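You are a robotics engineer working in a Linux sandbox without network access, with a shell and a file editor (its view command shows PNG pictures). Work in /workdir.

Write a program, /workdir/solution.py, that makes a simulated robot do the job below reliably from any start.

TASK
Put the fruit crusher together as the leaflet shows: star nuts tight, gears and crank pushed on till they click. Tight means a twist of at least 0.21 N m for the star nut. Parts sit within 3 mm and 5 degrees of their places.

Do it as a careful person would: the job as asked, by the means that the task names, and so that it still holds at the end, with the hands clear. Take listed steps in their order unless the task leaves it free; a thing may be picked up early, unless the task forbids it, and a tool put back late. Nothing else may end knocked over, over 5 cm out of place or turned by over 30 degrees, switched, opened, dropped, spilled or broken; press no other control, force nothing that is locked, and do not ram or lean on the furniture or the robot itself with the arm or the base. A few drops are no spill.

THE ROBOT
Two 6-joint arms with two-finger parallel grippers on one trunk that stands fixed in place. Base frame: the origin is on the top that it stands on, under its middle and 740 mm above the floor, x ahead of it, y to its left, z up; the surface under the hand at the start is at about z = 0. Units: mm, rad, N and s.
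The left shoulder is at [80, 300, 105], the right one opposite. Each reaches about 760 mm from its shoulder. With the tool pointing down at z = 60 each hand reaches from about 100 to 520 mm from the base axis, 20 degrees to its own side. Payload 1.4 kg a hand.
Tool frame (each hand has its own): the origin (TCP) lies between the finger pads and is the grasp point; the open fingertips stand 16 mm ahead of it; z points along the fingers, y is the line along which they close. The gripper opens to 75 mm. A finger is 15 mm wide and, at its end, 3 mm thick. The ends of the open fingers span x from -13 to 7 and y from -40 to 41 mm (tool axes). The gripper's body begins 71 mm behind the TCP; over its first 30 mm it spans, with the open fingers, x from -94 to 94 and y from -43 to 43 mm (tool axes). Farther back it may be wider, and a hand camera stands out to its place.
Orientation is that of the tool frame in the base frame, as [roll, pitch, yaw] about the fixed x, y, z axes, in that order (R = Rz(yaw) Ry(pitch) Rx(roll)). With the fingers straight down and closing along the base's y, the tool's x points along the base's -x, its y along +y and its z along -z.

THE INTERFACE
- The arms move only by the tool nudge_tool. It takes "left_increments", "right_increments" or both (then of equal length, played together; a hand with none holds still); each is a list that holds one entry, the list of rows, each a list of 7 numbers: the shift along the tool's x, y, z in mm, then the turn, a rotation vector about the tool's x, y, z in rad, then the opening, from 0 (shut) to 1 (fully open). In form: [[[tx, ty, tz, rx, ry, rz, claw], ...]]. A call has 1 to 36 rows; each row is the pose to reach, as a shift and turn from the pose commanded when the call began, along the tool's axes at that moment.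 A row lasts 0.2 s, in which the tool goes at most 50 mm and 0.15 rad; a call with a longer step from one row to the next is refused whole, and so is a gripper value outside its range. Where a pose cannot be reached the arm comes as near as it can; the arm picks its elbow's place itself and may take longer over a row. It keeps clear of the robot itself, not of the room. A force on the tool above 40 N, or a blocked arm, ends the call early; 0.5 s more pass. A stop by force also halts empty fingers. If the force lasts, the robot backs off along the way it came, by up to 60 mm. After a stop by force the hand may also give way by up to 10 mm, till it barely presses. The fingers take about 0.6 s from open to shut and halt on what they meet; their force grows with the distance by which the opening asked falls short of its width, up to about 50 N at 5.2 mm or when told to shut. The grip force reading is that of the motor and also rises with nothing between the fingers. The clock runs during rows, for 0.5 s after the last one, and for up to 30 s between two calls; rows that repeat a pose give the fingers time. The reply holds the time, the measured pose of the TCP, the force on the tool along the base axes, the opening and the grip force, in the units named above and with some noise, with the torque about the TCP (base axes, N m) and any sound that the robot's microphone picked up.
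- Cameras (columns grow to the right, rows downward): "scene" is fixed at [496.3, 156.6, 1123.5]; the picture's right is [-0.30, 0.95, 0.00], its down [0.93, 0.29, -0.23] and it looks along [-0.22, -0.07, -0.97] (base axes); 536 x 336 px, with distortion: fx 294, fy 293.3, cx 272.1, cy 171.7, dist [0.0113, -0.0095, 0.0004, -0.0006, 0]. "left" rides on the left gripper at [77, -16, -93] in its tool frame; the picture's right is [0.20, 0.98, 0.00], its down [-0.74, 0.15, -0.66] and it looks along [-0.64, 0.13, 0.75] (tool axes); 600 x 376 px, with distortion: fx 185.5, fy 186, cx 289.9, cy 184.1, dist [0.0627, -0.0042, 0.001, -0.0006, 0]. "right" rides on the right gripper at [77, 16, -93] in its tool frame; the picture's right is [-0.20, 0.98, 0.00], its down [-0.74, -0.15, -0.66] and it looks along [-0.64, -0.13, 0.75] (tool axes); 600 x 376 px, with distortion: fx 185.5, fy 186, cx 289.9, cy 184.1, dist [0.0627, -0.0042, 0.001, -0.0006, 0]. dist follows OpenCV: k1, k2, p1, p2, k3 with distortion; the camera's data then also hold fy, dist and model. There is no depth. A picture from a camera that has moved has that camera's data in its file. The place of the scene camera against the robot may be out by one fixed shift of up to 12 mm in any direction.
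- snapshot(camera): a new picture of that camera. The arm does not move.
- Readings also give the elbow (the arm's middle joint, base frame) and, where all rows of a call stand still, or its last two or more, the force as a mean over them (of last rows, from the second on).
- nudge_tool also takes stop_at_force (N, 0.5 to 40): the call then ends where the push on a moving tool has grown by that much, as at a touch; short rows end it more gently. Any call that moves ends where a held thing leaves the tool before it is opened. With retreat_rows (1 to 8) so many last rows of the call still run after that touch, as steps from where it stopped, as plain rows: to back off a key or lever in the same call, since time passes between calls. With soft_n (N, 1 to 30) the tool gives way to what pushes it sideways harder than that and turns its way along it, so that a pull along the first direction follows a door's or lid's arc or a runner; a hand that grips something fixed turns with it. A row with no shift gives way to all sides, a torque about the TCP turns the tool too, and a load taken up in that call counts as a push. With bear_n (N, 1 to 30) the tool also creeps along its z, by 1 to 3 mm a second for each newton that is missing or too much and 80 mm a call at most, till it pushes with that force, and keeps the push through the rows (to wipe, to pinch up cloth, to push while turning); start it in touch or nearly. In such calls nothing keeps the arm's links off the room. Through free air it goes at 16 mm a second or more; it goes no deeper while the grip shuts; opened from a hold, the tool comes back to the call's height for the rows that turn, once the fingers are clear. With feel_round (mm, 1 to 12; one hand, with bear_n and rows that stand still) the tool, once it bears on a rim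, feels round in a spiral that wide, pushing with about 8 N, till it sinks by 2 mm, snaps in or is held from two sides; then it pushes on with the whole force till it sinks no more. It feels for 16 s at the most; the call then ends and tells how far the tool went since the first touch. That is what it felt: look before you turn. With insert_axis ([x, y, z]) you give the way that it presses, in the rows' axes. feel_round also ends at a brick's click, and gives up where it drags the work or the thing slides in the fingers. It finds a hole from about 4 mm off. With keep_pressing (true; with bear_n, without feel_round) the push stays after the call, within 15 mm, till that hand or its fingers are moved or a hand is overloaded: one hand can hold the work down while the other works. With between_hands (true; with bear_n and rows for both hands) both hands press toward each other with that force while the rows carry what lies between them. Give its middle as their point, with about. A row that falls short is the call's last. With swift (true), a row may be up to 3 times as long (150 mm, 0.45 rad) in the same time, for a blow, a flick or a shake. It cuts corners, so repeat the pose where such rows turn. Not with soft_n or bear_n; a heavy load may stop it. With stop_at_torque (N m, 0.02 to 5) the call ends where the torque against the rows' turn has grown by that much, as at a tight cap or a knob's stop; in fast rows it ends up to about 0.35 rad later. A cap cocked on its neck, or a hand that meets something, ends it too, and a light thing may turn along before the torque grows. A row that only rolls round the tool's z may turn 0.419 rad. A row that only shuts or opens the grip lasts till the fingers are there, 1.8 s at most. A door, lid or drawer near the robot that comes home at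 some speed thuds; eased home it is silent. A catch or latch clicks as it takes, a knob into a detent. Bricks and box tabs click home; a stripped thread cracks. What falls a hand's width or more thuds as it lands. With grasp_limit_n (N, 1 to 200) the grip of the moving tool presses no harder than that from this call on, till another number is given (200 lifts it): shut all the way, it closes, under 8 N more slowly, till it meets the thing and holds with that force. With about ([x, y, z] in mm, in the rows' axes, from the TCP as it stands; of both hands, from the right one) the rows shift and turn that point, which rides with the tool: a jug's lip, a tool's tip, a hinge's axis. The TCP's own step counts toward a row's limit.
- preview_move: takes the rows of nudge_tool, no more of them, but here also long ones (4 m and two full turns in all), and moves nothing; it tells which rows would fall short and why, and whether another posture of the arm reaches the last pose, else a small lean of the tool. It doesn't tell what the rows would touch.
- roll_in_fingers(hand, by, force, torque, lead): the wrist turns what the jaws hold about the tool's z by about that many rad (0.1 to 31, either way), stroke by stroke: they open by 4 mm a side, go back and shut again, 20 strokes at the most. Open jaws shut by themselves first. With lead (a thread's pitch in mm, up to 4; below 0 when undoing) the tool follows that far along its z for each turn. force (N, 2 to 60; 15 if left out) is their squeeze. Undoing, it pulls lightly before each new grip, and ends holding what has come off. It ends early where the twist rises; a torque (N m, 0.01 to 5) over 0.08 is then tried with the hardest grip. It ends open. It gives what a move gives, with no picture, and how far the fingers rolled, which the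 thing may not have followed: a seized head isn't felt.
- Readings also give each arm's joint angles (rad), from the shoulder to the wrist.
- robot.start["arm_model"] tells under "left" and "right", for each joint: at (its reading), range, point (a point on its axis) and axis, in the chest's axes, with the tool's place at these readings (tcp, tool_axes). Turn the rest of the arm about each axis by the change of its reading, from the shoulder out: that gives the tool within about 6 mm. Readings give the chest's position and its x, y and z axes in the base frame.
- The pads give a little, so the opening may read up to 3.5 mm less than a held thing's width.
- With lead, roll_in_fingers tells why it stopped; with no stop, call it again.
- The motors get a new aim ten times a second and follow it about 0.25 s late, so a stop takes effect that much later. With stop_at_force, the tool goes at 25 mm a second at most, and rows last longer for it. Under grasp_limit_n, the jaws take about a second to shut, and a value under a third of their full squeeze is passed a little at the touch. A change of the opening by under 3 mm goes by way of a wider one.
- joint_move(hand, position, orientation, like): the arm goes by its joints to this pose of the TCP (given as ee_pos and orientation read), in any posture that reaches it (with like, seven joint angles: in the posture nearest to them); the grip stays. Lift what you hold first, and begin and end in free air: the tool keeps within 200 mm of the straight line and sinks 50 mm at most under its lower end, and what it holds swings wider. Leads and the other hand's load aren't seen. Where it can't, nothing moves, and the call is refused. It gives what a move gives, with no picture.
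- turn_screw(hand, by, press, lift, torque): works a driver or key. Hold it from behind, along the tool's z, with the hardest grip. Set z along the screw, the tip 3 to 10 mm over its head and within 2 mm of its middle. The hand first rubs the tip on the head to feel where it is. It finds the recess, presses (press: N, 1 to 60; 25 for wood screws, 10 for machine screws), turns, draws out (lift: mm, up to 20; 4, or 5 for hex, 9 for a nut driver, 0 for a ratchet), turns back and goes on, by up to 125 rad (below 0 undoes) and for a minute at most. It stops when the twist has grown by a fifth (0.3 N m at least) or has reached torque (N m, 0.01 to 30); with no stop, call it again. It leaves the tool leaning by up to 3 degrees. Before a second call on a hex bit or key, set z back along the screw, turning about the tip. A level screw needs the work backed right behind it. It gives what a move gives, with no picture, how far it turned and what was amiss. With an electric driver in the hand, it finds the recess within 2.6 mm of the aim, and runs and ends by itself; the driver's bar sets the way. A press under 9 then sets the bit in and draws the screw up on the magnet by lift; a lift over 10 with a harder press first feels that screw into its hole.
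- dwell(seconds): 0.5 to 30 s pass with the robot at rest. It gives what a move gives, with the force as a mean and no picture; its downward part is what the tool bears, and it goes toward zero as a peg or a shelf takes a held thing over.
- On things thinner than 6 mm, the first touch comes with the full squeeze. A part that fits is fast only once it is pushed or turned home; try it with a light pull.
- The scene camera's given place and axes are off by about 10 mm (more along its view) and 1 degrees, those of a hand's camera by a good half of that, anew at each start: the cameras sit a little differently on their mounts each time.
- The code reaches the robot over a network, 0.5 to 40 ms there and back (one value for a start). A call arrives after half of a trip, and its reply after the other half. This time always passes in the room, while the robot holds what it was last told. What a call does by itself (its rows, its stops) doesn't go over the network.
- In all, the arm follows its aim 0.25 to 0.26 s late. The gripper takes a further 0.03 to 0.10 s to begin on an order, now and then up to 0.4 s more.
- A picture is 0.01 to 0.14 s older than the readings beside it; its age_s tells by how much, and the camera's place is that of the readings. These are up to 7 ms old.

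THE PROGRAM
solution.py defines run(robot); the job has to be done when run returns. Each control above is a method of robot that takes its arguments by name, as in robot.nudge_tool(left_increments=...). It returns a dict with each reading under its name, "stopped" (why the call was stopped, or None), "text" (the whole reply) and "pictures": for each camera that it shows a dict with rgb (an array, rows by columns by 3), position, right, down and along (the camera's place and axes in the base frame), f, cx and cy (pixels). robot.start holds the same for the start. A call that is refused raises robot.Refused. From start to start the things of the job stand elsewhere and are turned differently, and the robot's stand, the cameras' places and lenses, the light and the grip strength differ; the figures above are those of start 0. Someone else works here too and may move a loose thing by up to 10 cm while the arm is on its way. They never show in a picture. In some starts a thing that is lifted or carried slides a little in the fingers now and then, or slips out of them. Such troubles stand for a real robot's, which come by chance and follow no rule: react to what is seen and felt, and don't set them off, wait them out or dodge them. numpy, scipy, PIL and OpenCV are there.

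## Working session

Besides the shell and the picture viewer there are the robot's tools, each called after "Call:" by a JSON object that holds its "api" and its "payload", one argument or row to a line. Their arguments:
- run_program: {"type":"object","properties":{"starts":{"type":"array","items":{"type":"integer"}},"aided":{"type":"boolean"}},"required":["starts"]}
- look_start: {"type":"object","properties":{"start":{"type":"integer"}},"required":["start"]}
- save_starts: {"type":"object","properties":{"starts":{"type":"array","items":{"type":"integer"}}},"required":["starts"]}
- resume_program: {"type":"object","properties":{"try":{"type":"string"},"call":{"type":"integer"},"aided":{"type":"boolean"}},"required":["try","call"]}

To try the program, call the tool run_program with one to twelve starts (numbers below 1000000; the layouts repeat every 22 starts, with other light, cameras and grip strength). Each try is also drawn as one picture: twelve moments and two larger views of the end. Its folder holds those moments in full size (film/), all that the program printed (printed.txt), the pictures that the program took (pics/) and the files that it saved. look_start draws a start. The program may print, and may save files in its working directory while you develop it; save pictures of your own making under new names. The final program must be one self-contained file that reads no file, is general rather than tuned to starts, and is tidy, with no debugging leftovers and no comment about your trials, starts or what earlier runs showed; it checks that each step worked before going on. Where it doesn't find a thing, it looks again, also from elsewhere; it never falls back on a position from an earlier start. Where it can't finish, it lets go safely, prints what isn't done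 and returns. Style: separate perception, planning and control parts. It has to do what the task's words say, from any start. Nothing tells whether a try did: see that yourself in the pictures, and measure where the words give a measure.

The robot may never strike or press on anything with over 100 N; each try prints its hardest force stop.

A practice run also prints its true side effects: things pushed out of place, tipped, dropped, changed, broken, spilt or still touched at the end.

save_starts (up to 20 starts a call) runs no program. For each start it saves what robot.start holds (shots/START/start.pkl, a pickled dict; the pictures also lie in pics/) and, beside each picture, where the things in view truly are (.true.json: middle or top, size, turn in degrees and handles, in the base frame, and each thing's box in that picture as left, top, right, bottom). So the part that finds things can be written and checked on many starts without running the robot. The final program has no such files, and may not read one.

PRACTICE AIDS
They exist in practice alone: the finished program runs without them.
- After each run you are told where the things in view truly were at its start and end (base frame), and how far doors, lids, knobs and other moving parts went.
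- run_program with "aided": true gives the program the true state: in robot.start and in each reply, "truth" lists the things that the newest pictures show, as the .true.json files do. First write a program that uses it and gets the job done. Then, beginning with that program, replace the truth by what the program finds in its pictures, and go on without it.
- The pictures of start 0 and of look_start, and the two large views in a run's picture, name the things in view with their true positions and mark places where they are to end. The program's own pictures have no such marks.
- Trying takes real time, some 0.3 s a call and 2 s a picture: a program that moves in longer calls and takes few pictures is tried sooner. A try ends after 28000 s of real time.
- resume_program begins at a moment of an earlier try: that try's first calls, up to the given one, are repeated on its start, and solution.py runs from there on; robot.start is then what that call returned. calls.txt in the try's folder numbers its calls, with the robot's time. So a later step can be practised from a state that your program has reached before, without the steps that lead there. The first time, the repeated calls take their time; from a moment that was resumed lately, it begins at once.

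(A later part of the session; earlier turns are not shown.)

```bash
cd /workdir/src; cat a_geometry.py b_solids.py c_models.py
```

```text
"""Assembles the fruit crusher: dish, bearings, rollers, hopper, star nuts, gears, crank."""
import contextlib
import functools
import itertools
import math
from dataclasses import dataclass, field, replace

import cv2
import numpy as np
from scipy.sparse.csgraph import dijkstra
from scipy.spatial.transform import Rotation

cv2.setNumThreads(1)

# ======================================================================
# Geometry: poses are 4 x 4 matrices, lengths are mm, angles are rad
# ======================================================================

X, Y, Z = np.eye(3)
PI = math.pi
DEG = PI / 180


def unit(v):
    v = np.asarray(v, float)
    return v / np.maximum(np.linalg.norm(v, axis=-1, keepdims=True), 1e-12)


def norm(v):
    return float(np.linalg.norm(v))


def wrap(angle, period=2 * PI):
    return (angle + period / 2) % period - period / 2


def pose(rotation=None, position=(0, 0, 0)):
    t = np.eye(4)
    if rotation is not None:
        t[:3, :3] = rotation
    t[:3, 3] = position
    return t


def shift(x=0.0, y=0.0, z=0.0):
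    return pose(None, (x, y, z))


def turn(vector):
    return pose(cv2.Rodrigues(np.asarray(vector, float))[0])


def turn_about(axis, angles):
    """Turns about axis number 0, 1 or 2: one pose for each of the angles."""
    i, j = (axis + 1) % 3, (axis + 2) % 3
    t = np.zeros(np.shape(angles) + (4, 4))
    t[..., axis, axis] = t[..., 3, 3] = 1
    t[..., i, i] = t[..., j, j] = np.cos(angles)
    t[..., j, i] = np.sin(angles)
    t[..., i, j] = -t[..., j, i]
    return t


rot_x, rot_y, rot_z = (functools.partial(turn_about, axis) for axis in range(3))


def inverse(t):
    return np.linalg.inv(t)


def apply(t, points):
    """The points, moved by a pose or by each of a stack of poses."""
    points = np.asarray(points, float)
    offset = t[..., :3, 3] if points.ndim == 1 else t[..., None, :3, 3]
    return points @ np.swapaxes(t[..., :3, :3], -1, -2) + offset


def rotation_vector(t):
    r = t[:3, :3]
    v = np.array([r[2, 1] - r[1, 2], r[0, 2] - r[2, 0], r[1, 0] - r[0, 1]]) / 2
    sine, cosine = math.sqrt(v @ v), (r[0, 0] + r[1, 1] + r[2, 2] - 1) / 2
    if cosine < -0.9:
        return Rotation.from_matrix(r).as_rotvec()
    return v * (math.atan2(sine, cosine) / sine if sine > 1e-9 else 1.0)


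def from_twist(v):
    """The pose that is shifted by v[:3] and turned by the rotation vector v[3:]."""
    t = turn(v[3:])
    t[:3, 3] = v[:3]
    return t


def to_twist(t):
    return np.concatenate([t[:3, 3], rotation_vector(t)])


def adjoint(t):
    """Carries small twists from the axes of t into the axes that t is given in."""
    r, (x, y, z) = t[:3, :3], t[:3, 3]
    a = np.zeros((6, 6))
    a[:3, :3] = a[3:, 3:] = r
    a[:3, 3:] = np.array([[0, -z, y], [z, 0, -x], [-y, x, 0]]) @ r
    return a


def difference(a, b):
    """Distance and angle between two poses."""
    v = to_twist(inverse(a) @ b)
    return norm(v[:3]), norm(v[3:])


def between(a, b, fraction):
    return a @ from_twist(to_twist(inverse(a) @ b) * fraction)


def moved(t, offset):
    """The pose t (or a stack of them), shifted along the axes that it is given in."""
    t = t.copy()
    t[..., :3, 3] += offset
    return t


def turned(t, vector, about):
    """The pose t, turned by a rotation vector about a point."""
    return shift(*about) @ turn(vector) @ shift(*-np.asarray(about)) @ t


def axes_pose(z, x, position=(0, 0, 0)):
    """The pose with this z axis whose x axis is nearest to x."""
    z = unit(z)
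    x = unit(np.asarray(x, float) - z * np.dot(x, z))
    return pose(np.column_stack([x, np.cross(z, x), z]), position)


def heading(angle):
    return np.array([math.cos(angle), math.sin(angle), 0.0])


def yaw_of(v):
    return math.atan2(v[1], v[0])


def angle_between(a, b):
    return math.acos(np.clip(unit(a) @ unit(b), -1, 1))


def turn_onto(a, b):
    """The shortest rotation vector that takes direction a to direction b."""
    return unit(np.cross(a, b)) * angle_between(a, b)


# ======================================================================
# Shapes: every thing is a union of convex solids
# ======================================================================

class Solid:
    """The convex solid between two polygons with equally many corners.

    A smooth one shows no edges along its side; crispness weighs its edges in a fit.
    """

    def __init__(self, first, second, tint=None, smooth=False, crispness=1.0):
        a, b, n = np.array(first, float), np.array(second, float), len(first)
        self.first, self.second, self.tint, self.crispness = a, b, tint, crispness
        self.corners = np.vstack([a, b])
        a_next, b_next = np.roll(a, -1, 0), np.roll(b, -1, 0)
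        normals = unit(np.vstack([np.cross(b_next - a, b - a_next),
                                  np.cross(a - a[0], a_next - a[0]).sum(0),
                                  np.cross(b - b[0], b_next - b[0]).sum(0)]))
        middles = np.vstack([(a + a_next + b + b_next) / 4, a.mean(0), b.mean(0)])
        self.normals = normals * np.sign(((middles - self.corners.mean(0)) * normals).sum(1))[:, None]
        self.offsets = (self.normals * middles).sum(1)
        side = np.arange(n)
        self.starts, self.ends = np.vstack([a, b, a]), np.vstack([a_next, b_next, b])
        self.faces = np.vstack([np.c_[side, side * 0 + n], np.c_[side, side * 0 + n + 1], np.c_[side, side - 1] % n])
        self.sharp = np.r_[np.ones(2 * n, bool), np.full(n, not smooth)]

    def skin(self, spacing):
        """Points all over the surface, no farther apart than spacing."""
        def patch(p, q, r, s):
            u = np.linspace(0, 1, int(max(norm(q - p), norm(s - r)) / spacing) + 2)[:, None, None]
            v = np.linspace(0, 1, int(max(norm(r - p), norm(s - q)) / spacing) + 2)[:, None]
            return ((p + u * (q - p)) * (1 - v) + (r + u * (s - r)) * v).reshape(-1, 3)

        a, b = self.first, self.second
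        sides = [patch(a[i - 1], a[i], b[i - 1], b[i]) for i in range(len(a))]
        caps = [patch(c[i], c[i + 1], c[-1 - i], c[-2 - i]) for c in (a, b) for i in range((len(a) - 1) // 2)]
        return np.vstack(sides + caps)


def prism(outline, z0, z1, top=None, **look):
    top = outline if top is None else top
    return Solid(np.c_[outline, np.full(len(outline), z0)], np.c_[top, np.full(len(top), z1)], **look)


def rectangle(x0, x1, y0, y1):
    return np.array([[x0, y0], [x1, y0], [x1, y1], [x0, y1]], float)


def rounded(half_x, half_y, radius):
    return np.array([np.array([sx * (half_x - radius), sy * (half_y - radius)]) + radius * heading(a)[:2]
                     for k, (sx, sy) in enumerate(((1, 1), (-1, 1), (-1, -1), (1, -1)))
                     for a in (k + np.array([0, 0.5, 1])) * PI / 2])


def box(x0, x1, y0, y1, z0, z1, **look):
    return prism(rectangle(x0, x1, y0, y1), z0, z1, **look)


def circle(radius, corners):
    a = np.arange(corners) * 2 * PI / corners
    return 2 * radius / (1 + math.cos(PI / corners)) * np.c_[np.cos(a), np.sin(a)]


def cylinder(radius, z0, z1, top_radius=None, at=(0, 0), corners=16, **look):
    return prism(circle(radius, corners) + at, z0, z1, circle(top_radius or radius, corners) + at,
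                 smooth=True, **look)


def walls(inner, outer, z0, z1, inner_top=None, outer_top=None, **look):
    """The solids that fill the space between two closed outlines."""
    inner_top = inner if inner_top is None else inner_top
    outer_top = outer if outer_top is None else outer_top
    return [prism([inner[i - 1], inner[i], outer[i], outer[i - 1]], z0, z1,
                  [inner_top[i - 1], inner_top[i], outer_top[i], outer_top[i - 1]], **look)
            for i in range(len(inner))]


@dataclass
class Edges:
    """Points along edges, with the normals of the two faces that meet at each."""
    points: np.ndarray
    directions: np.ndarray
    normals: np.ndarray
    lengths: np.ndarray
    sharp: np.ndarray
    crispness: np.ndarray
    tints: np.ndarray

    def __getitem__(self, which):
        return Edges(*(values[which] for values in vars(self).values()))

    @staticmethod
    def joined(parts):
        return Edges(*(np.concatenate(values) for values in zip(*(vars(p).values() for p in parts))))

    @staticmethod
    def of_solid(solid, spacing):
        spans = solid.ends - solid.starts
        lengths = np.linalg.norm(spans, axis=1)
        counts = np.maximum(np.round(lengths / spacing), 1).astype(int)
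        edge = np.repeat(np.arange(len(spans)), counts)
        fraction = np.concatenate([(np.arange(n) + 0.5) / n for n in counts])
        return Edges(solid.starts[edge] + fraction[:, None] * spans[edge], unit(spans)[edge],
                     solid.normals[solid.faces][edge], (lengths / counts)[edge], solid.sharp[edge],
                     np.full(len(edge), solid.crispness), np.full(len(edge), TINTS.index(solid.tint)))

    @staticmethod
    def of_hole(x, y, z, radius, facing):
        """The rim of a hole in a face that looks along +z or -z."""
        a = np.arange(16) * PI / 8
        return Edges(np.c_[x + radius * np.cos(a), y + radius * np.sin(a), np.full(16, z)],
                     np.c_[-np.sin(a), np.cos(a), 0 * a], np.tile(facing * Z, (16, 2, 1)),
                     np.full(16, radius * PI / 8), np.ones(16, bool), np.ones(16), np.zeros(16, int))


TINTS = [None, "green", "brass", "white", "black", "red", "grey", "board"]


class Shape:
    """Solids and holes, with edge points for fitting and skin points for clearance."""

    def __init__(self, solids, spacing, holes=()):
        self.solids, self.spacing, self.holes = solids, spacing, holes
        self.corners = np.vstack([s.corners for s in solids])
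        self.low, self.high = self.corners.min(0), self.corners.max(0)
        self.middle = (self.low + self.high) / 2
        self.radius = np.linalg.norm(self.corners - self.middle, axis=1).max()
        self.planes = [np.array([np.c_[s.normals, -s.offsets] for s in solids if len(s.normals) == n], np.float32)
                       for n in sorted({len(s.normals) for s in solids})]

    def _distances(self, points):
        """For each solid, a lower bound of each point's distance to it; below zero inside."""
        columns = np.vstack([points.T, np.ones(len(points))]).astype(np.float32)
        return np.vstack([(planes.reshape(-1, 4) @ columns).reshape(*planes.shape[:2], -1).max(1)
                          for planes in self.planes])

    def outside_by(self, points):
        return self._distances(points).min(0)

    def edges(self):
        """All edges but those that are buried, or are only a seam in a flat face."""
        edges = Edges.joined([Edges.of_solid(s, self.spacing) for s in self.solids])
        first, across = edges.normals[:, 0], np.cross(edges.directions, edges.normals[:, 0])
        filled = sum(self.outside_by(edges.points + 0.2 * (math.cos(a) * first + math.sin(a) * across)) < 1e-3
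                     for a in (np.arange(16) + 0.5) * PI / 8)
        alone = (self._distances(edges.points) < 0.05).sum(0) == 1
        creases = edges[(filled < 15) & (alone | (np.abs(filled - 8) > 1))]
        return Edges.joined([creases] + [Edges.of_hole(*hole) for hole in self.holes])

    @functools.cache
    def skin(self, spacing):
        """Points all over the outside, about that far apart."""
        points = np.vstack([self.corners] + [s.skin(spacing) for s in self.solids])
        points = points[self.outside_by(points) > -0.1]
        return points[np.unique(np.floor(points / (0.7 * spacing)), axis=0, return_index=True)[1]]

    def hides(self, eye, points, margin):
        """Which points lie behind the shape, grown by margin, as seen from the eye."""
        rays = points - eye
        along = np.clip(rays @ (self.middle - eye) / (rays * rays).sum(1), 0, 1)
        near = np.linalg.norm(eye + along[:, None] * rays - self.middle, axis=1) < self.radius + 2 * abs(margin)
        if near.any():
            columns, hit = rays[near].T.astype(np.float32), False
            for planes in self.planes:
                rate = (planes[..., :3].reshape(-1, 3) @ columns).reshape(*planes.shape[:2], -1) + np.float32(1e-7)
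                crossing = (margin - planes @ np.append(eye, 1)).astype(np.float32)[..., None] / rate
                enters = np.where(rate < 0, crossing, 0).max(1)
                leaves = np.where(rate > 0, crossing, 1).min(1)
                hit = hit | (np.maximum(enters, 0) < np.minimum(leaves, 1)).any(0)
            near[near] = hit
        return near

    def edges_seen_from(self, eye):
        """The edges that are in sight, and which of them lie on an outline."""
        edges = self.edges
        facing = np.einsum("nkj,nj->nk", edges.normals, eye - edges.points) > 0
        outline = facing[:, 0] != facing[:, 1]
        index = np.flatnonzero(outline | (edges.sharp & facing[:, 0]))
        index = index[~self.hides(eye, edges.points[index], -0.08)]
        return edges[index], outline[index]


# ======================================================================
# Models of the crusher's parts and of the hands
# ======================================================================

BOARD_TOP = 12.0
WALL_MIDDLE, WALL_TOP, SLOT_FLOOR, SLOT_X = 56.15, 104.3, 69.0, 22.0
STUD_X, STUD_TOP, AXLE_HEIGHT, PLATE = 95.0, 116.0, 82.0, 2.0
COLLAR, SHORT_END, LONG_END = 68.0, 88.0, 107.0
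NUT_WIDTH, NUT_TOP, PITCH = 29.6, 23.0, 1.0
SIGNS = (1, -1)


def span(sign, a, b):
    return sorted((sign * a, sign * b))


def frame_shape():
    """x runs along the frame, y toward the side of the gears."""
    solids = [box(-108, 108, -75, 75, 0, 7, tint="green")]
    for s in SIGNS:
        y = span(s, 50.3, 62)
        solids += [box(-105.3, 105.3, *y, 7, SLOT_FLOOR, tint="green"),
                   box(*span(s, 85, 105.3), -50.3, 50.3, 94, WALL_TOP, tint="green"),
                   box(*span(s, 68.5, 72.5), -50.3, 50.3, 7, 13, tint="green"),
                   cylinder(3.15, WALL_TOP, STUD_TOP, at=(s * STUD_X, 0), corners=12)]
        solids += [box(*x, *y, SLOT_FLOOR, WALL_TOP, tint="green")
                   for x in ((-105.3, -32.65), (-11.35, 11.35), (32.65, 105.3))]
    return Shape(solids, 3.0)


def board_shape():
    """The origin lies in the middle of the top. The far edge does not stand out from the table's rim."""
    shape = Shape([box(-165, 165, -430, 430, -BOARD_TOP, 0, tint="board")], 8.0)
    shape.edges = shape.edges[shape.edges.points[:, 0] < 160]
    return shape


def dish_shape():
    solids = walls(rounded(59.7, 40, 3.5), rounded(62.2, 42.5, 6), 0, 36, rounded(62.5, 43.5, 3.5),
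                   rounded(65, 46, 6), tint="white", smooth=True)
    return Shape(solids + [prism(rounded(59.7, 40, 3.5), 0, 2.5, tint="white", smooth=True, crispness=0.2)], 2.5)


def bearing_shape():
    """x runs through the fork, z up along its prongs."""
    solids = [box(-8.6, 8.6, -5.4, 5.4, 0, 8, tint="brass")]
    for s in SIGNS:
        prong = [(s * 5.4, 0), (s * 10, 0), (s * 10, 34), (s * 7.8, 34), (s * 5.4, 31)]
        solids.append(Solid([(-8.6, y, z) for y, z in prong], [(8.6, y, z) for y, z in prong], tint="brass"))
        solids += [box(*span(k, 6.5, 8.6), *span(s, 10, 13.1), 0, 34, tint="brass") for k in SIGNS]
    return Shape(solids, 1.2)


def roller_shape(tint, end):
    """z runs from the middle toward the drive end."""
    return Shape([cylinder(19.8, -46.5, 46.5, corners=24, tint=tint, crispness=0.6),
                  cylinder(5, -67, -46.5, corners=12), cylinder(5, 46.5, end, corners=12),
                  cylinder(6.7, COLLAR - 2, COLLAR, corners=12, crispness=0.3)], 1.6)


def hopper_shape():
    def outline(x, y):
        return rectangle(-x, x, -y, y)

    throat = outline(33.8, 43.5)
    solids = walls(throat, outline(107, 61.6), 0, PLATE, tint="grey")
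    solids += walls(throat, outline(36.3, 46), PLATE, 68, outline(53.8, 65.7), outline(56.3, 68.2), tint="grey")
    return Shape(solids, 3.0, [(s * STUD_X, 0, PLATE, 4.5, 1) for s in SIGNS])


def nut_shape():
    """The origin lies at the mouth of the thread; a lobe points along x."""
    lobes = [cylinder(5.5, 10.7, 23, at=9.5 * heading(k * PI / 3)[:2], corners=12, tint="black") for k in range(6)]
    return Shape([cylinder(9.2, 0, 10.7, tint="brass"), cylinder(13.3, 10.7, 23, corners=12, tint="black")] + lobes,
                 1.2, [(0, 0, 0, 3.3, -1)])


def gear_shape(tint):
    """The origin lies at the mouth of the bore on the flat side; z points to the hub."""
    return Shape([cylinder(21.8, 0, 8, corners=24, tint=tint, crispness=0.5), cylinder(11, 8, 20, tint=tint)],
                 1.3, [(0, 0, 20, 5.2, 1), (0, 0, 0, 5.2, -1)])


def crank_shape():
    """The origin lies at the mouth of the bore; x points along the arm, z along the handle."""
    handle = [cylinder(r0, z0, z1, r1, at=(58, 0)) for r0, z0, z1, r1 in
              ((7, 23.5, 30, 9.5), (9.5, 30, 56, 9.5), (9.5, 56, 62, 6))]
    arm = prism(rounded(38.2, 8.9, 2.5) + (28.8, 0), 16.5, 23.5, tint="red", smooth=True)
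    return Shape([cylinder(10, 0, 16.5), arm] + handle, 1.4, [(0, 0, 0, 5.2, -1)])


def finger_solids(sign, gap):
    """One finger in the tool's axes, from rows of: z, far edge, inner face, outer face."""
    rows = ((16, -3.6, -0.4, 2.9), (4, -17.3, 0.3, 5.0), (-5, -25.5, 0.8, 6.5), (-12, -31.7, 1.2, 8.3),
            (-35, -52, 2.5, 17.9), (-60.7, -76, 3.9, 28.6), (-71, -76, 3.9, 28.6))
    cuts = [[(x, sign * (gap / 2 + y), z) for x, y in ((far, inner), (5.8, inner), (5.8, outer), (far, outer))]
            for z, far, inner, outer in rows]
    return [Solid(a, b, tint="black") for a, b in zip(cuts, cuts[1:])]


def open_fingers_shape():
    """Both fingers, fully open, with only the edges that the hand's own camera sees well."""
    shape = Shape(finger_solids(1, FULL_GAP) + finger_solids(-1, FULL_GAP), 1.5)
    edges = Edges.joined([Edges.of_solid(s, 1.5) for s in shape.solids])
    x, z = edges.points[:, 0], edges.points[:, 2]
    shape.edges = edges[((np.abs(edges.directions[:, 2]) > 0.3) | (z > 15.9)) & (z > np.where(x > 0, -60, -35))]
    return shape


def palm_shape():
    return Shape([box(-94, 6, -46, 46, -100, -71), box(-76, 6, -40, 40, -71, -66),
                  cylinder(34, -170, -100, at=(-44, 0), corners=8)], 5.0)


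def camera_shape(side):
    stalk = Solid([(-12, y, z) for y, z in rectangle(-5, 5, -120, -110)],
                  [(80, y - 16 * side, z) for y, z in rectangle(-5, 5, -113, -103)])
    return Shape([stalk, cylinder(21, -122, -80, at=(85, -17 * side), corners=8)], 4.0)


FULL_GAP = 75.0
FINGERS = [Shape(finger_solids(s, 0), 1.6) for s in SIGNS]
PALM = palm_shape()
BLOCK = Shape([box(92, 118, 337, 363, 0, 14)], 3.0)
LINK_SHAPES = {1: Shape([box(-38, 38, -45, 45, -35, 300)], 20.0), 2: Shape([box(-95, -15, -38, 38, 0, 280)], 20.0),
               3: Shape([box(-80, 35, -38, 38, 10, 110)], 20.0)}
```

```bash
cd /workdir/src; cat d_kinds.py e_kinematics.py f_belief.py
```

```text
# ======================================================================
# The kinds of parts: how each may lie, and how it may be held
# ======================================================================

PAD = np.array([(5.8, 0, 16), (-3.6, 0, 16), (-17.3, 0, 4), (-31.7, 0, -12), (5.8, 0, -12)])
PAD_MIDDLE = np.array([-4, 0, 5])


@dataclass
class Grip:
    """The tool's pose in a part's axes; only some grips are fit for mounting the part.

    leeway is by how much the hand may seem to graze things with it.
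    """
    tool: np.ndarray
    width: float
    cost: float
    mounts: bool
    leeway: float = 0.0


def grid(xs, ys, zs):
    return np.stack(np.meshgrid(xs, ys, zs, indexing="ij"), -1).reshape(-1, 3).astype(float)


def pinches(patch, across, width, down, degrees, fences=(), mounts=True, cost=0.0):
    """Grips that close along across and cover the patch as well as the fences allow.

    The fingers come along down, turned about across by each of the degrees. A fence (n, d) keeps them at n.p >= d.
    """
    middle, offsets = patch.mean(0), grid(np.arange(-18, 6), 0, np.arange(-6, 19))
    grips = []
    for sign, angle in itertools.product(SIGNS, degrees):
        axes = turn(unit(across) * angle * DEG) @ axes_pose(down, np.cross(sign * np.asarray(across), down))
        x, _, z = np.moveaxis((patch - middle) @ axes[:3, :3] + offsets[:, None], -1, 0)
        inside = np.min([5.8 - x, 16 - z, 0.66 * (x + 3.6) + 0.75 * (16 - z), z + 12], axis=0)
        misses = 1 - np.clip(inside / 2.5, 0, 1).mean(1) + 0.004 * np.linalg.norm(offsets - PAD_MIDDLE, axis=1)
        corners = middle + (PAD - offsets[:, None]) @ axes[:3, :3].T
        for normal, least in fences:
            misses[(corners @ normal).min(1) < least] = 9
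        best = misses.argmin()
        if misses[best] < 0.7:
            grips.append(Grip(moved(axes, middle) @ shift(*-offsets[best]), width, cost + 4 * misses[best], mounts))
    return grips


def wall_pinches(rim, outward, slope, depth, places):
    """Grips on a thin wall that leans outward by slope, at places along its rim."""
    along, down = np.cross(Z, outward), -unit(Z + math.tan(slope) * outward)
    patch = rim + grid((-6, 0, 6), np.linspace(2, depth, 4), 0)[:, :2] @ np.array([along, down])
    return [grip for place in places
            for grip in pinches(patch + place * along, np.cross(down, along), 2.5, down, range(-30, 31, 15),
                                [(-down, -down @ rim - depth - 5)], cost=abs(place) / 60)]


@dataclass(eq=False)
class Kind:
    """What is known of a thing beforehand. The first of its rests is the one that it is put down in."""
    name: str
    shape: Shape
    tint: str = None
    symmetry: int = 1
    rests: tuple = (np.eye(4),)
    grips: list = ()
    weight: float = 0.3
    teeter: float = 0.0

    @property
    def small(self):
        return self.shape.radius < 40

    @property
    def height(self):
        """How high the thing may stand."""
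        return max(np.ptp(apply(rest, self.shape.corners)[:, 2]) for rest in self.rests)

    @property
    def patch_area(self):
        """The least and the most of the ground that the thing's tint may cover in a picture."""
        x, y, z = np.sort(self.shape.high - self.shape.low)
        return (0.1 if self.tint in ("grey", "red") else 0.2) * y * z, 3.5 * (x + y) * z

    @property
    def patch_offset(self):
        """How far that patch's middle may lie from the thing's."""
        return max((0.8 if self.tint == "grey" else 0.45) * self.shape.radius, 9)

    @property
    def round(self):
        return self.symmetry > 12

    @property
    def symmetries(self):
        return rot_z(np.arange(self.symmetry) * 2 * PI / self.symmetry)

    def standing(self, rotation, x, y, z):
        """The pose with this rotation in which the thing's middle is over x, y and its foot at z."""
        middle, foot = apply(rotation, self.shape.middle), apply(rotation, self.shape.corners)[:, 2].min()
        return moved(rotation, (x - middle[0], y - middle[1], z - foot))

    def at_rest(self, placed, z):
        """The pose in which the thing comes to rest when it is let go on a level surface."""
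        ups = placed[:3, :3] @ np.array([(rest @ s)[2, :3] for rest in self.rests for s in self.symmetries]).T
        rotation = turn(turn_onto(ups[:, ups[2].argmax()], Z)) @ pose(placed[:3, :3])
        return self.standing(rotation, *apply(placed, self.shape.middle)[:2], z)


def steps(first, last):
    return np.arange(first, last + 1, 7.5)


def bearing_kind():
    faces, flanges = grid(0, (-8, 8), (16, 21, 26, 31)), grid((-7.5, 7.5), 0, (8, 14, 20, 26))
    grips = (pinches(faces, X, 17.2, -Z, steps(-45, 45), [(Z, 4)])
             + pinches(grid(0, (-8, 8), (8, 14, 20, 26)), X, 17.2, -Z, steps(-90, -30), [(Z, 3), (Y, -10.5)], cost=0.3)
             + pinches(flanges + 6 * Z, Y, 26.2, -Z, steps(-30, 30), [(Z, 5)], mounts=False)
             + pinches(flanges, Y, 26.2, -Z, steps(30, 90), [(Z, 3), (X, -6.3)], mounts=False))
    return Kind("bearing", bearing_shape(), "brass", 2, (np.eye(4), rot_y(PI / 2), rot_x(PI / 2), rot_x(PI)),
                grips, 0.6, 14 * DEG)


def roller_kind(tint, end):
    grips = [grip for depth in (2.5, 5.5)
             for grip in pinches(grid(0, (-depth, depth), (-2, 3, 8)), X, 39.6, -Y, range(-45, 46, 15),
                                 [(Y, -depth - 5)], cost=1.5 / depth)]
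    return Kind(tint + " roller", roller_shape(tint, end), tint, 36, (rot_x(PI / 2),), grips, 2.0)


def nut_kind():
    knob = grid(0, (-2, 2), (13, 16, 19, 22))
    grips = (pinches(knob, X, NUT_WIDTH, -Z, steps(-45, 45), [(Z, 4)])
             + pinches(knob, X, NUT_WIDTH, -Z, range(-45, 46, 15), [(Z, 14.5)])
             + pinches(knob, X, NUT_WIDTH, -Z, steps(-90, -30), [(Z, 2.5), (Y, -11)], mounts=False)
             + pinches(knob, X, NUT_WIDTH, -Z, steps(-150, -90), [(-Z, -20.5), (Y, -11)], mounts=False))
    return Kind("star nut", nut_shape(), "black", 6, (np.eye(4), rot_x(92 * DEG), rot_x(69 * DEG), rot_x(PI)),
                grips, 0.3, 20 * DEG)


def gear_kind(tint):
    grips = pinches(grid(0, (-2, 2), (11, 13, 15, 17, 19)), X, 22, -Z, steps(0, 60), [(Z, 9.3)])
    return Kind(tint + " gear", gear_shape(tint), tint, 24, (np.eye(4), rot_x(PI)), grips, 0.2)


def crank_kind():
    grips = pinches(grid((-2, 2), 0, (7, 10, 13, 16)), Y, 20, -Z, steps(-75, 0), [(Z, 2.5)])
    for sign in SIGNS:
        grips += pinches(grid(58, (-2, 2), (36, 42, 48, 54)), X, 19, -Z, sign * steps(30, 90),
                         [(Z, 26), (-sign * Y, -7.3)], mounts=False)
    return Kind("crank", crank_shape(), "red", 1, (rot_y(14 * DEG), rot_x(PI / 2), rot_x(-PI / 2)),
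                grips, 0.5, 14 * DEG)


BOARD = Kind("board", board_shape())
FRAME = Kind("frame", frame_shape(), "green", 2)
DISH = Kind("pulp dish", dish_shape(), "white", 2, weight=0.8,
            grips=wall_pinches(np.array([63.7, 0, 36]), X, 4.5 * DEG, 9, (-15, 0, 15)))
HOPPER = Kind("hopper", hopper_shape(), "grey", 2, weight=2.5,
              grips=wall_pinches(np.array([55, 0, 68]), X, 16.9 * DEG, 19, (0,))
              + wall_pinches(np.array([0, 67, 68]), Y, 18.6 * DEG, 19, (0,)))
BEARING, NUT, CRANK = bearing_kind(), nut_kind(), crank_kind()
WHITE_ROLLER, BLACK_ROLLER = roller_kind("white", LONG_END), roller_kind("black", SHORT_END)
WHITE_GEAR, BLACK_GEAR = gear_kind("white"), gear_kind("black")


@dataclass(eq=False)
class Seat:
    """Where a part belongs, in the frame's axes; it gets there from travel away, along -outward."""
    name: str
    kind: Kind
    local: np.ndarray
    outward: np.ndarray
    travel: float
    part: object = None
    done: bool = False

    @property
    def clicks(self):
        return self.outward[1] > 0.5

    def nearest(self, local):
        """Of the poses in which the part sits, the one that is nearest to this."""
        error = inverse(self.local) @ local
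        period = 2 * PI / (3600 if self.kind.round or self.kind in (NUT, CRANK) else self.kind.symmetry)
        return self.local @ rot_z(round(yaw_of(error[:3, 0]) / period) * period)

    def holds(self, local):
        distance, angle = difference(self.nearest(local), local)
        return distance < 3 and angle < 5 * DEG


def leaflet():
    """The seats, in the leaflet's order."""
    level = rot_x(-PI / 2)
    seats = [Seat("pulp dish", DISH, shift(z=7), Z, WALL_TOP - 7)]
    seats += [Seat("bearing", BEARING, shift(x * SLOT_X, y * WALL_MIDDLE, SLOT_FLOOR) @ rot_z(PI / 2),
                   Z, WALL_TOP - SLOT_FLOOR) for y in SIGNS for x in SIGNS]
    seats += [Seat(kind.name, kind, shift(x * SLOT_X, 0, AXLE_HEIGHT) @ level, Z, 40)
              for x, kind in ((1, WHITE_ROLLER), (-1, BLACK_ROLLER))]
    seats += [Seat("hopper", HOPPER, shift(z=WALL_TOP), Z, STUD_TOP - WALL_TOP)]
    seats += [Seat("star nut", NUT, shift(x * STUD_X, 0, WALL_TOP + PLATE), Z, STUD_TOP - WALL_TOP - PLATE)
              for x in (-1, 1)]
    seats += [Seat(kind.name, kind, shift(x * SLOT_X, COLLAR, AXLE_HEIGHT) @ level, Y, end - COLLAR)
              for x, kind, end in ((1, WHITE_GEAR, LONG_END), (-1, BLACK_GEAR, SHORT_END))]
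    return seats + [Seat("crank", CRANK, shift(SLOT_X, COLLAR + 20, AXLE_HEIGHT) @ level @ rot_z(PI / 2),
                         Y, LONG_END - COLLAR - 20)]
# ======================================================================
# The arms' kinematics
# ======================================================================

SIDES = {"left": 1.0, "right": -1.0}
JOINT_LOW = np.array([-2.583, -1.536, 0.035, -1.536, 0.035, -2.059])
JOINT_HIGH = np.array([3.019, 2.059, 3.054, 1.536, 3.107, 2.059])
UPPER_ARM, FOREARM, WRIST = np.array([0, 0, 264.0]), np.array([-60, 0, 245.0]), np.array([0, 0, 74.0])
SHOULDER_OUT, TOOL_OUT = 20.0, np.array([44, 0, 166.3])
LINK_MASSES = ((1, (0, 0, 132), 1.24), (2, (-50, 0, 125), 0.85), (3, (-40, 0, 50), 0.46),
               (4, (0, 0, 0), 0.35), (5, (5, 0, 75), 0.75))
LINK_BALLS = ((1, (0, 0, 130)), (1, (0, 0, 200)), (1, (0, 0, 264)), (2, (-45, 0, 60)), (2, (-55, 0, 120)),
              (2, (-60, 0, 180)), (2, (-60, 0, 245)), (3, (-40, 0, 70)), (4, (0, 0, 0)))
LINK_RADIUS = 42.0


def arm_foot(side):
    return np.array([60, 300 * side, 105.0])


def link_poses(side, q):
    """The six links' poses for joint angles q, or for each of a stack of them."""
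    q = np.asarray(q)
    steps = ((arm_foot(side), rot_z(-side * q[..., 0])), (SHOULDER_OUT * X, rot_y(q[..., 1])),
             (UPPER_ARM, rot_y(q[..., 2])), (FOREARM, rot_y(q[..., 3])),
             (WRIST, rot_x(-side * (q[..., 4] - PI / 2))), (0, rot_z(-side * q[..., 5])))
    return list(itertools.accumulate((moved(rotation, offset) for offset, rotation in steps), np.matmul))


def forward(side, q):
    return link_poses(side, q)[5] @ shift(*TOOL_OUT)


def joint_screws(side, q):
    """Each joint's motion as a twist about the origin, in a column."""
    links = link_poses(side, q)
    axes = np.array([link[:3, :3] @ axis for link, axis in zip(links, (-side * Z, Y, Y, Y, -side * X, -side * Z))])
    return np.hstack([np.cross([link[:3, 3] for link in links], axes), axes]).T


def tool_jacobian(side, q):
    """The TCP's shift and turn for each joint's motion, in a column."""
    return adjoint(shift(*-forward(side, q)[:3, 3])) @ joint_screws(side, q)


def gravity_torques(side, q):
    """What the arm's weight does at each joint, in N m."""
    links, screws, torques = link_poses(side, q), joint_screws(side, q), np.zeros(6)
    for link, middle, mass in LINK_MASSES:
        x, y, _ = apply(links[link], middle)
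        torques[:link + 1] += (9.81e-3 * mass * np.array([0, 0, -1, -y, x, 0]) @ screws)[:link + 1]
    return torques


def backward(side, tool):
    """The joint angles for a tool pose, or for a stack of them; NaN where the arm is too short."""
    wrist = tool[..., :3, 3] - tool[..., :3, :3] @ TOOL_OUT - arm_foot(side)
    swing = np.arctan2(wrist[..., 1], wrist[..., 0])
    rest = rot_z(-swing) @ tool
    pitch = wrap(np.arctan2(rest[..., 0, 2], rest[..., 2, 2]) - 2.1) + 2.1
    rest = rot_y(-pitch) @ rest
    yaw = np.arctan2(-rest[..., 1, 2], rest[..., 2, 2])
    rest = rot_x(-yaw) @ rest
    roll = np.arctan2(rest[..., 1, 0], rest[..., 0, 0])
    out = np.hypot(wrist[..., 0], wrist[..., 1]) - SHOULDER_OUT - WRIST[2] * np.sin(pitch)
    up = wrist[..., 2] - WRIST[2] * np.cos(pitch)
    upper, fore = norm(UPPER_ARM), norm(FOREARM)
    cosine = (out ** 2 + up ** 2 - upper ** 2 - fore ** 2) / (2 * upper * fore)
    bend = np.arccos(np.where(np.abs(cosine) <= 1, cosine, np.nan))
    shoulder = np.arctan2(out, up) - np.arctan2(fore * np.sin(bend), upper + fore * np.cos(bend))
    elbow = bend + math.atan2(-FOREARM[0], FOREARM[2])
    return np.stack([-side * swing, shoulder, elbow, pitch - shoulder - elbow, PI / 2 - side * yaw, -side * roll], -1)


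WORK_LOW = np.maximum(JOINT_LOW, [-2.2, -1.2, 0.55, -9, 0.2, -9])
WORK_HIGH = np.minimum(JOINT_HIGH, [1.9, 9, 2.75, 9, 2.95, 9])


def joint_room(q):
    """How far the joints are from the ends of their useful ranges; below zero if out of reach."""
    return np.nan_to_num(np.minimum(q - WORK_LOW, WORK_HIGH - q).min(-1), nan=-9.0)


def camera_mount(side):
    along = np.array([-0.6428, 0.1332 * side, 0.7544])
    return axes_pose(along, (0.2029 * side, 0.9792, 0), (77.4, -16 * side, -94))


# ======================================================================
# Belief: one Kalman filter over the robot's errors and the things' poses
# ======================================================================

def spread(millimetres, degrees):
    """The covariance of a twist, from standard deviations along and about the three axes."""
    return np.diag(np.r_[np.broadcast_to(millimetres, 3), np.broadcast_to(degrees, 3) * DEG] ** 2)


def in_axes_of(t, covariance):
    """Re-expresses the covariance of a twist in the axes of t, about the same point."""
    a = adjoint(pose(t[:3, :3].T))
    return a @ covariance @ a.T


class Belief:
    def __init__(self):
        self.covariance, self.unknowns = np.zeros((0, 0)), []

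    def add(self, unknown, covariance):
        unknown.index = slice(len(self.covariance), len(self.covariance) + 6)
        self.unknowns.append(unknown)
        self.covariance = np.pad(self.covariance, (0, 6))
        self.loosen(unknown, covariance)

    def loosen(self, unknown, covariance, keep=1.0):
        """Keeps that share of the unknown's error and adds a new error to it."""
        self.covariance[unknown.index] *= keep
        self.covariance[:, unknown.index] *= keep
        self.covariance[unknown.index, unknown.index] += covariance

    def covariance_of(self, jacobian):
        return jacobian @ self.covariance @ jacobian.T

    def fuse(self, jacobian, information, pull):
        """Takes in a measurement of jacobian @ errors; pull() is information @ (measured - believed)."""
        shared = self.covariance @ jacobian.T
        gain = shared @ np.linalg.inv(np.eye(6) + information @ jacobian @ shared)
        self.covariance -= gain @ information @ shared.T
        self.covariance = (self.covariance + self.covariance.T) / 2
        done = np.zeros(len(gain))
        for _ in range(2):
            correction = gain @ (pull() + information @ jacobian @ done) - done
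            done += correction
            for unknown in self.unknowns:
                unknown.correct(correction[unknown.index])


class Offsets:
    """One error for each joint of an arm."""

    def __init__(self, belief, deviations):
        self.values = np.zeros(6)
        belief.add(self, np.diag(np.square(deviations)))

    def correct(self, change):
        self.values = self.values + change


class Body:
    """A pose on a parent (None is the room), known up to a small twist in its own axes."""

    def __init__(self, belief, parent, local, covariance):
        self.belief, self.parent, self.local = belief, parent, local
        belief.add(self, covariance)

    @property
    def pose(self):
        return self.parent.pose @ self.local if self.parent else self.local

    def correct(self, change):
        self.local = self.local @ from_twist(change)

    def jacobian(self):
        """How the body moves in the room with each of the belief's errors."""
        jacobian = self.parent.jacobian() if self.parent else np.zeros((6, len(self.belief.covariance)))
        jacobian[:, self.index] += adjoint(self.pose)
        return jacobian

    def jacobian_from(self, other):
        """How the body moves against another one, in its own axes."""
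        return adjoint(inverse(self.pose)) @ (self.jacobian() - other.jacobian())

    def put(self, parent, room_pose, covariance):
        """Forgets the earlier pose."""
        self.parent, self.local = parent, inverse(parent.pose) @ room_pose if parent else room_pose
        self.belief.loosen(self, covariance, keep=0.0)


class Linkage:
    """Where an arm truly is, from the angles that its motors read."""

    SAG = np.array([0, 0.9, 1.0, 6.5, 22, 0]) * 1e-3
    PLAY = np.array([2.8, 0.5, 0.4, 0.4, 1.0, 1.3]) * 1e-3
    WOBBLE = np.array([1.5, 1.2, 1.2, 2.0, 2.0, 2.0]) * 1e-3

    def __init__(self, belief, chest, side):
        self.belief, self.side = belief, side
        self.foot = Body(belief, chest, inverse(chest.local) @ shift(*arm_foot(side)), spread(1.2, 0.15))
        self.offsets = Offsets(belief, np.array([14, 14, 14, 55, 28, 38]) * 1e-3)
        self.wobble = Offsets(belief, self.WOBBLE)
        self.motors, self.bend = None, np.zeros(6)
        self.tool = Body(belief, self, shift(0.5, 0, 1.5), spread(0.8, 0.15))
        self.camera = Body(belief, self.tool, camera_mount(side), spread((4, 4, 6.5), 0.5))

    def read(self, motors, direction):
        """New motor angles; direction is the way each joint is being pulled, from -1 to 1."""
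        if self.motors is not None:
            travel = np.abs(motors - self.motors).max()
            keep = math.exp(-travel / 0.5) * (0.95 if travel > 0.003 else 1.0)
            self.wobble.values = self.wobble.values * keep
            self.belief.loosen(self.wobble, np.diag(self.WOBBLE ** 2) * (1 - keep ** 2), keep)
        self.motors = motors
        self.bend = self.SAG * gravity_torques(self.side, motors) - self.PLAY * direction

    @property
    def errors(self):
        return self.offsets.values + self.wobble.values + self.bend

    @property
    def base(self):
        return self.foot.pose @ shift(*-arm_foot(self.side))

    @property
    def pose(self):
        return self.base @ forward(self.side, self.motors + self.errors)

    def jacobian(self):
        jacobian = self.foot.jacobian()
        screws = adjoint(self.base) @ joint_screws(self.side, self.motors + self.errors)
        jacobian[:, self.offsets.index] += screws
        jacobian[:, self.wobble.index] += screws
        return jacobian

    def room(self, motors):
        """How far the joints are from the ends of their useful ranges, both as they are read and truly."""
        return np.minimum(joint_room(motors), joint_room(motors + self.errors) + 0.02)

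    def eased(self, tool):
        """The tool's pose, leaned about the TCP by as much as the wrist needs to reach it."""
        for _ in range(4):
            motors = self.motors_for(tool)
            excess = motors[3] + max(self.errors[3] - 0.02, 0) - JOINT_HIGH[3] + 0.03
            if excess > 0:
                tool = turned(tool, -1.3 * excess * self.links_at(motors)[3][:3, 1], tool[:3, 3])
        return tool

    def links_at(self, motors):
        base = self.base
        return [base @ link for link in link_poses(self.side, motors + self.errors)]

    def tool_at(self, motors):
        return self.base @ forward(self.side, motors + self.errors) @ self.tool.local

    def motors_for(self, tool):
        return backward(self.side, inverse(self.base) @ tool @ inverse(self.tool.local)) - self.errors
```

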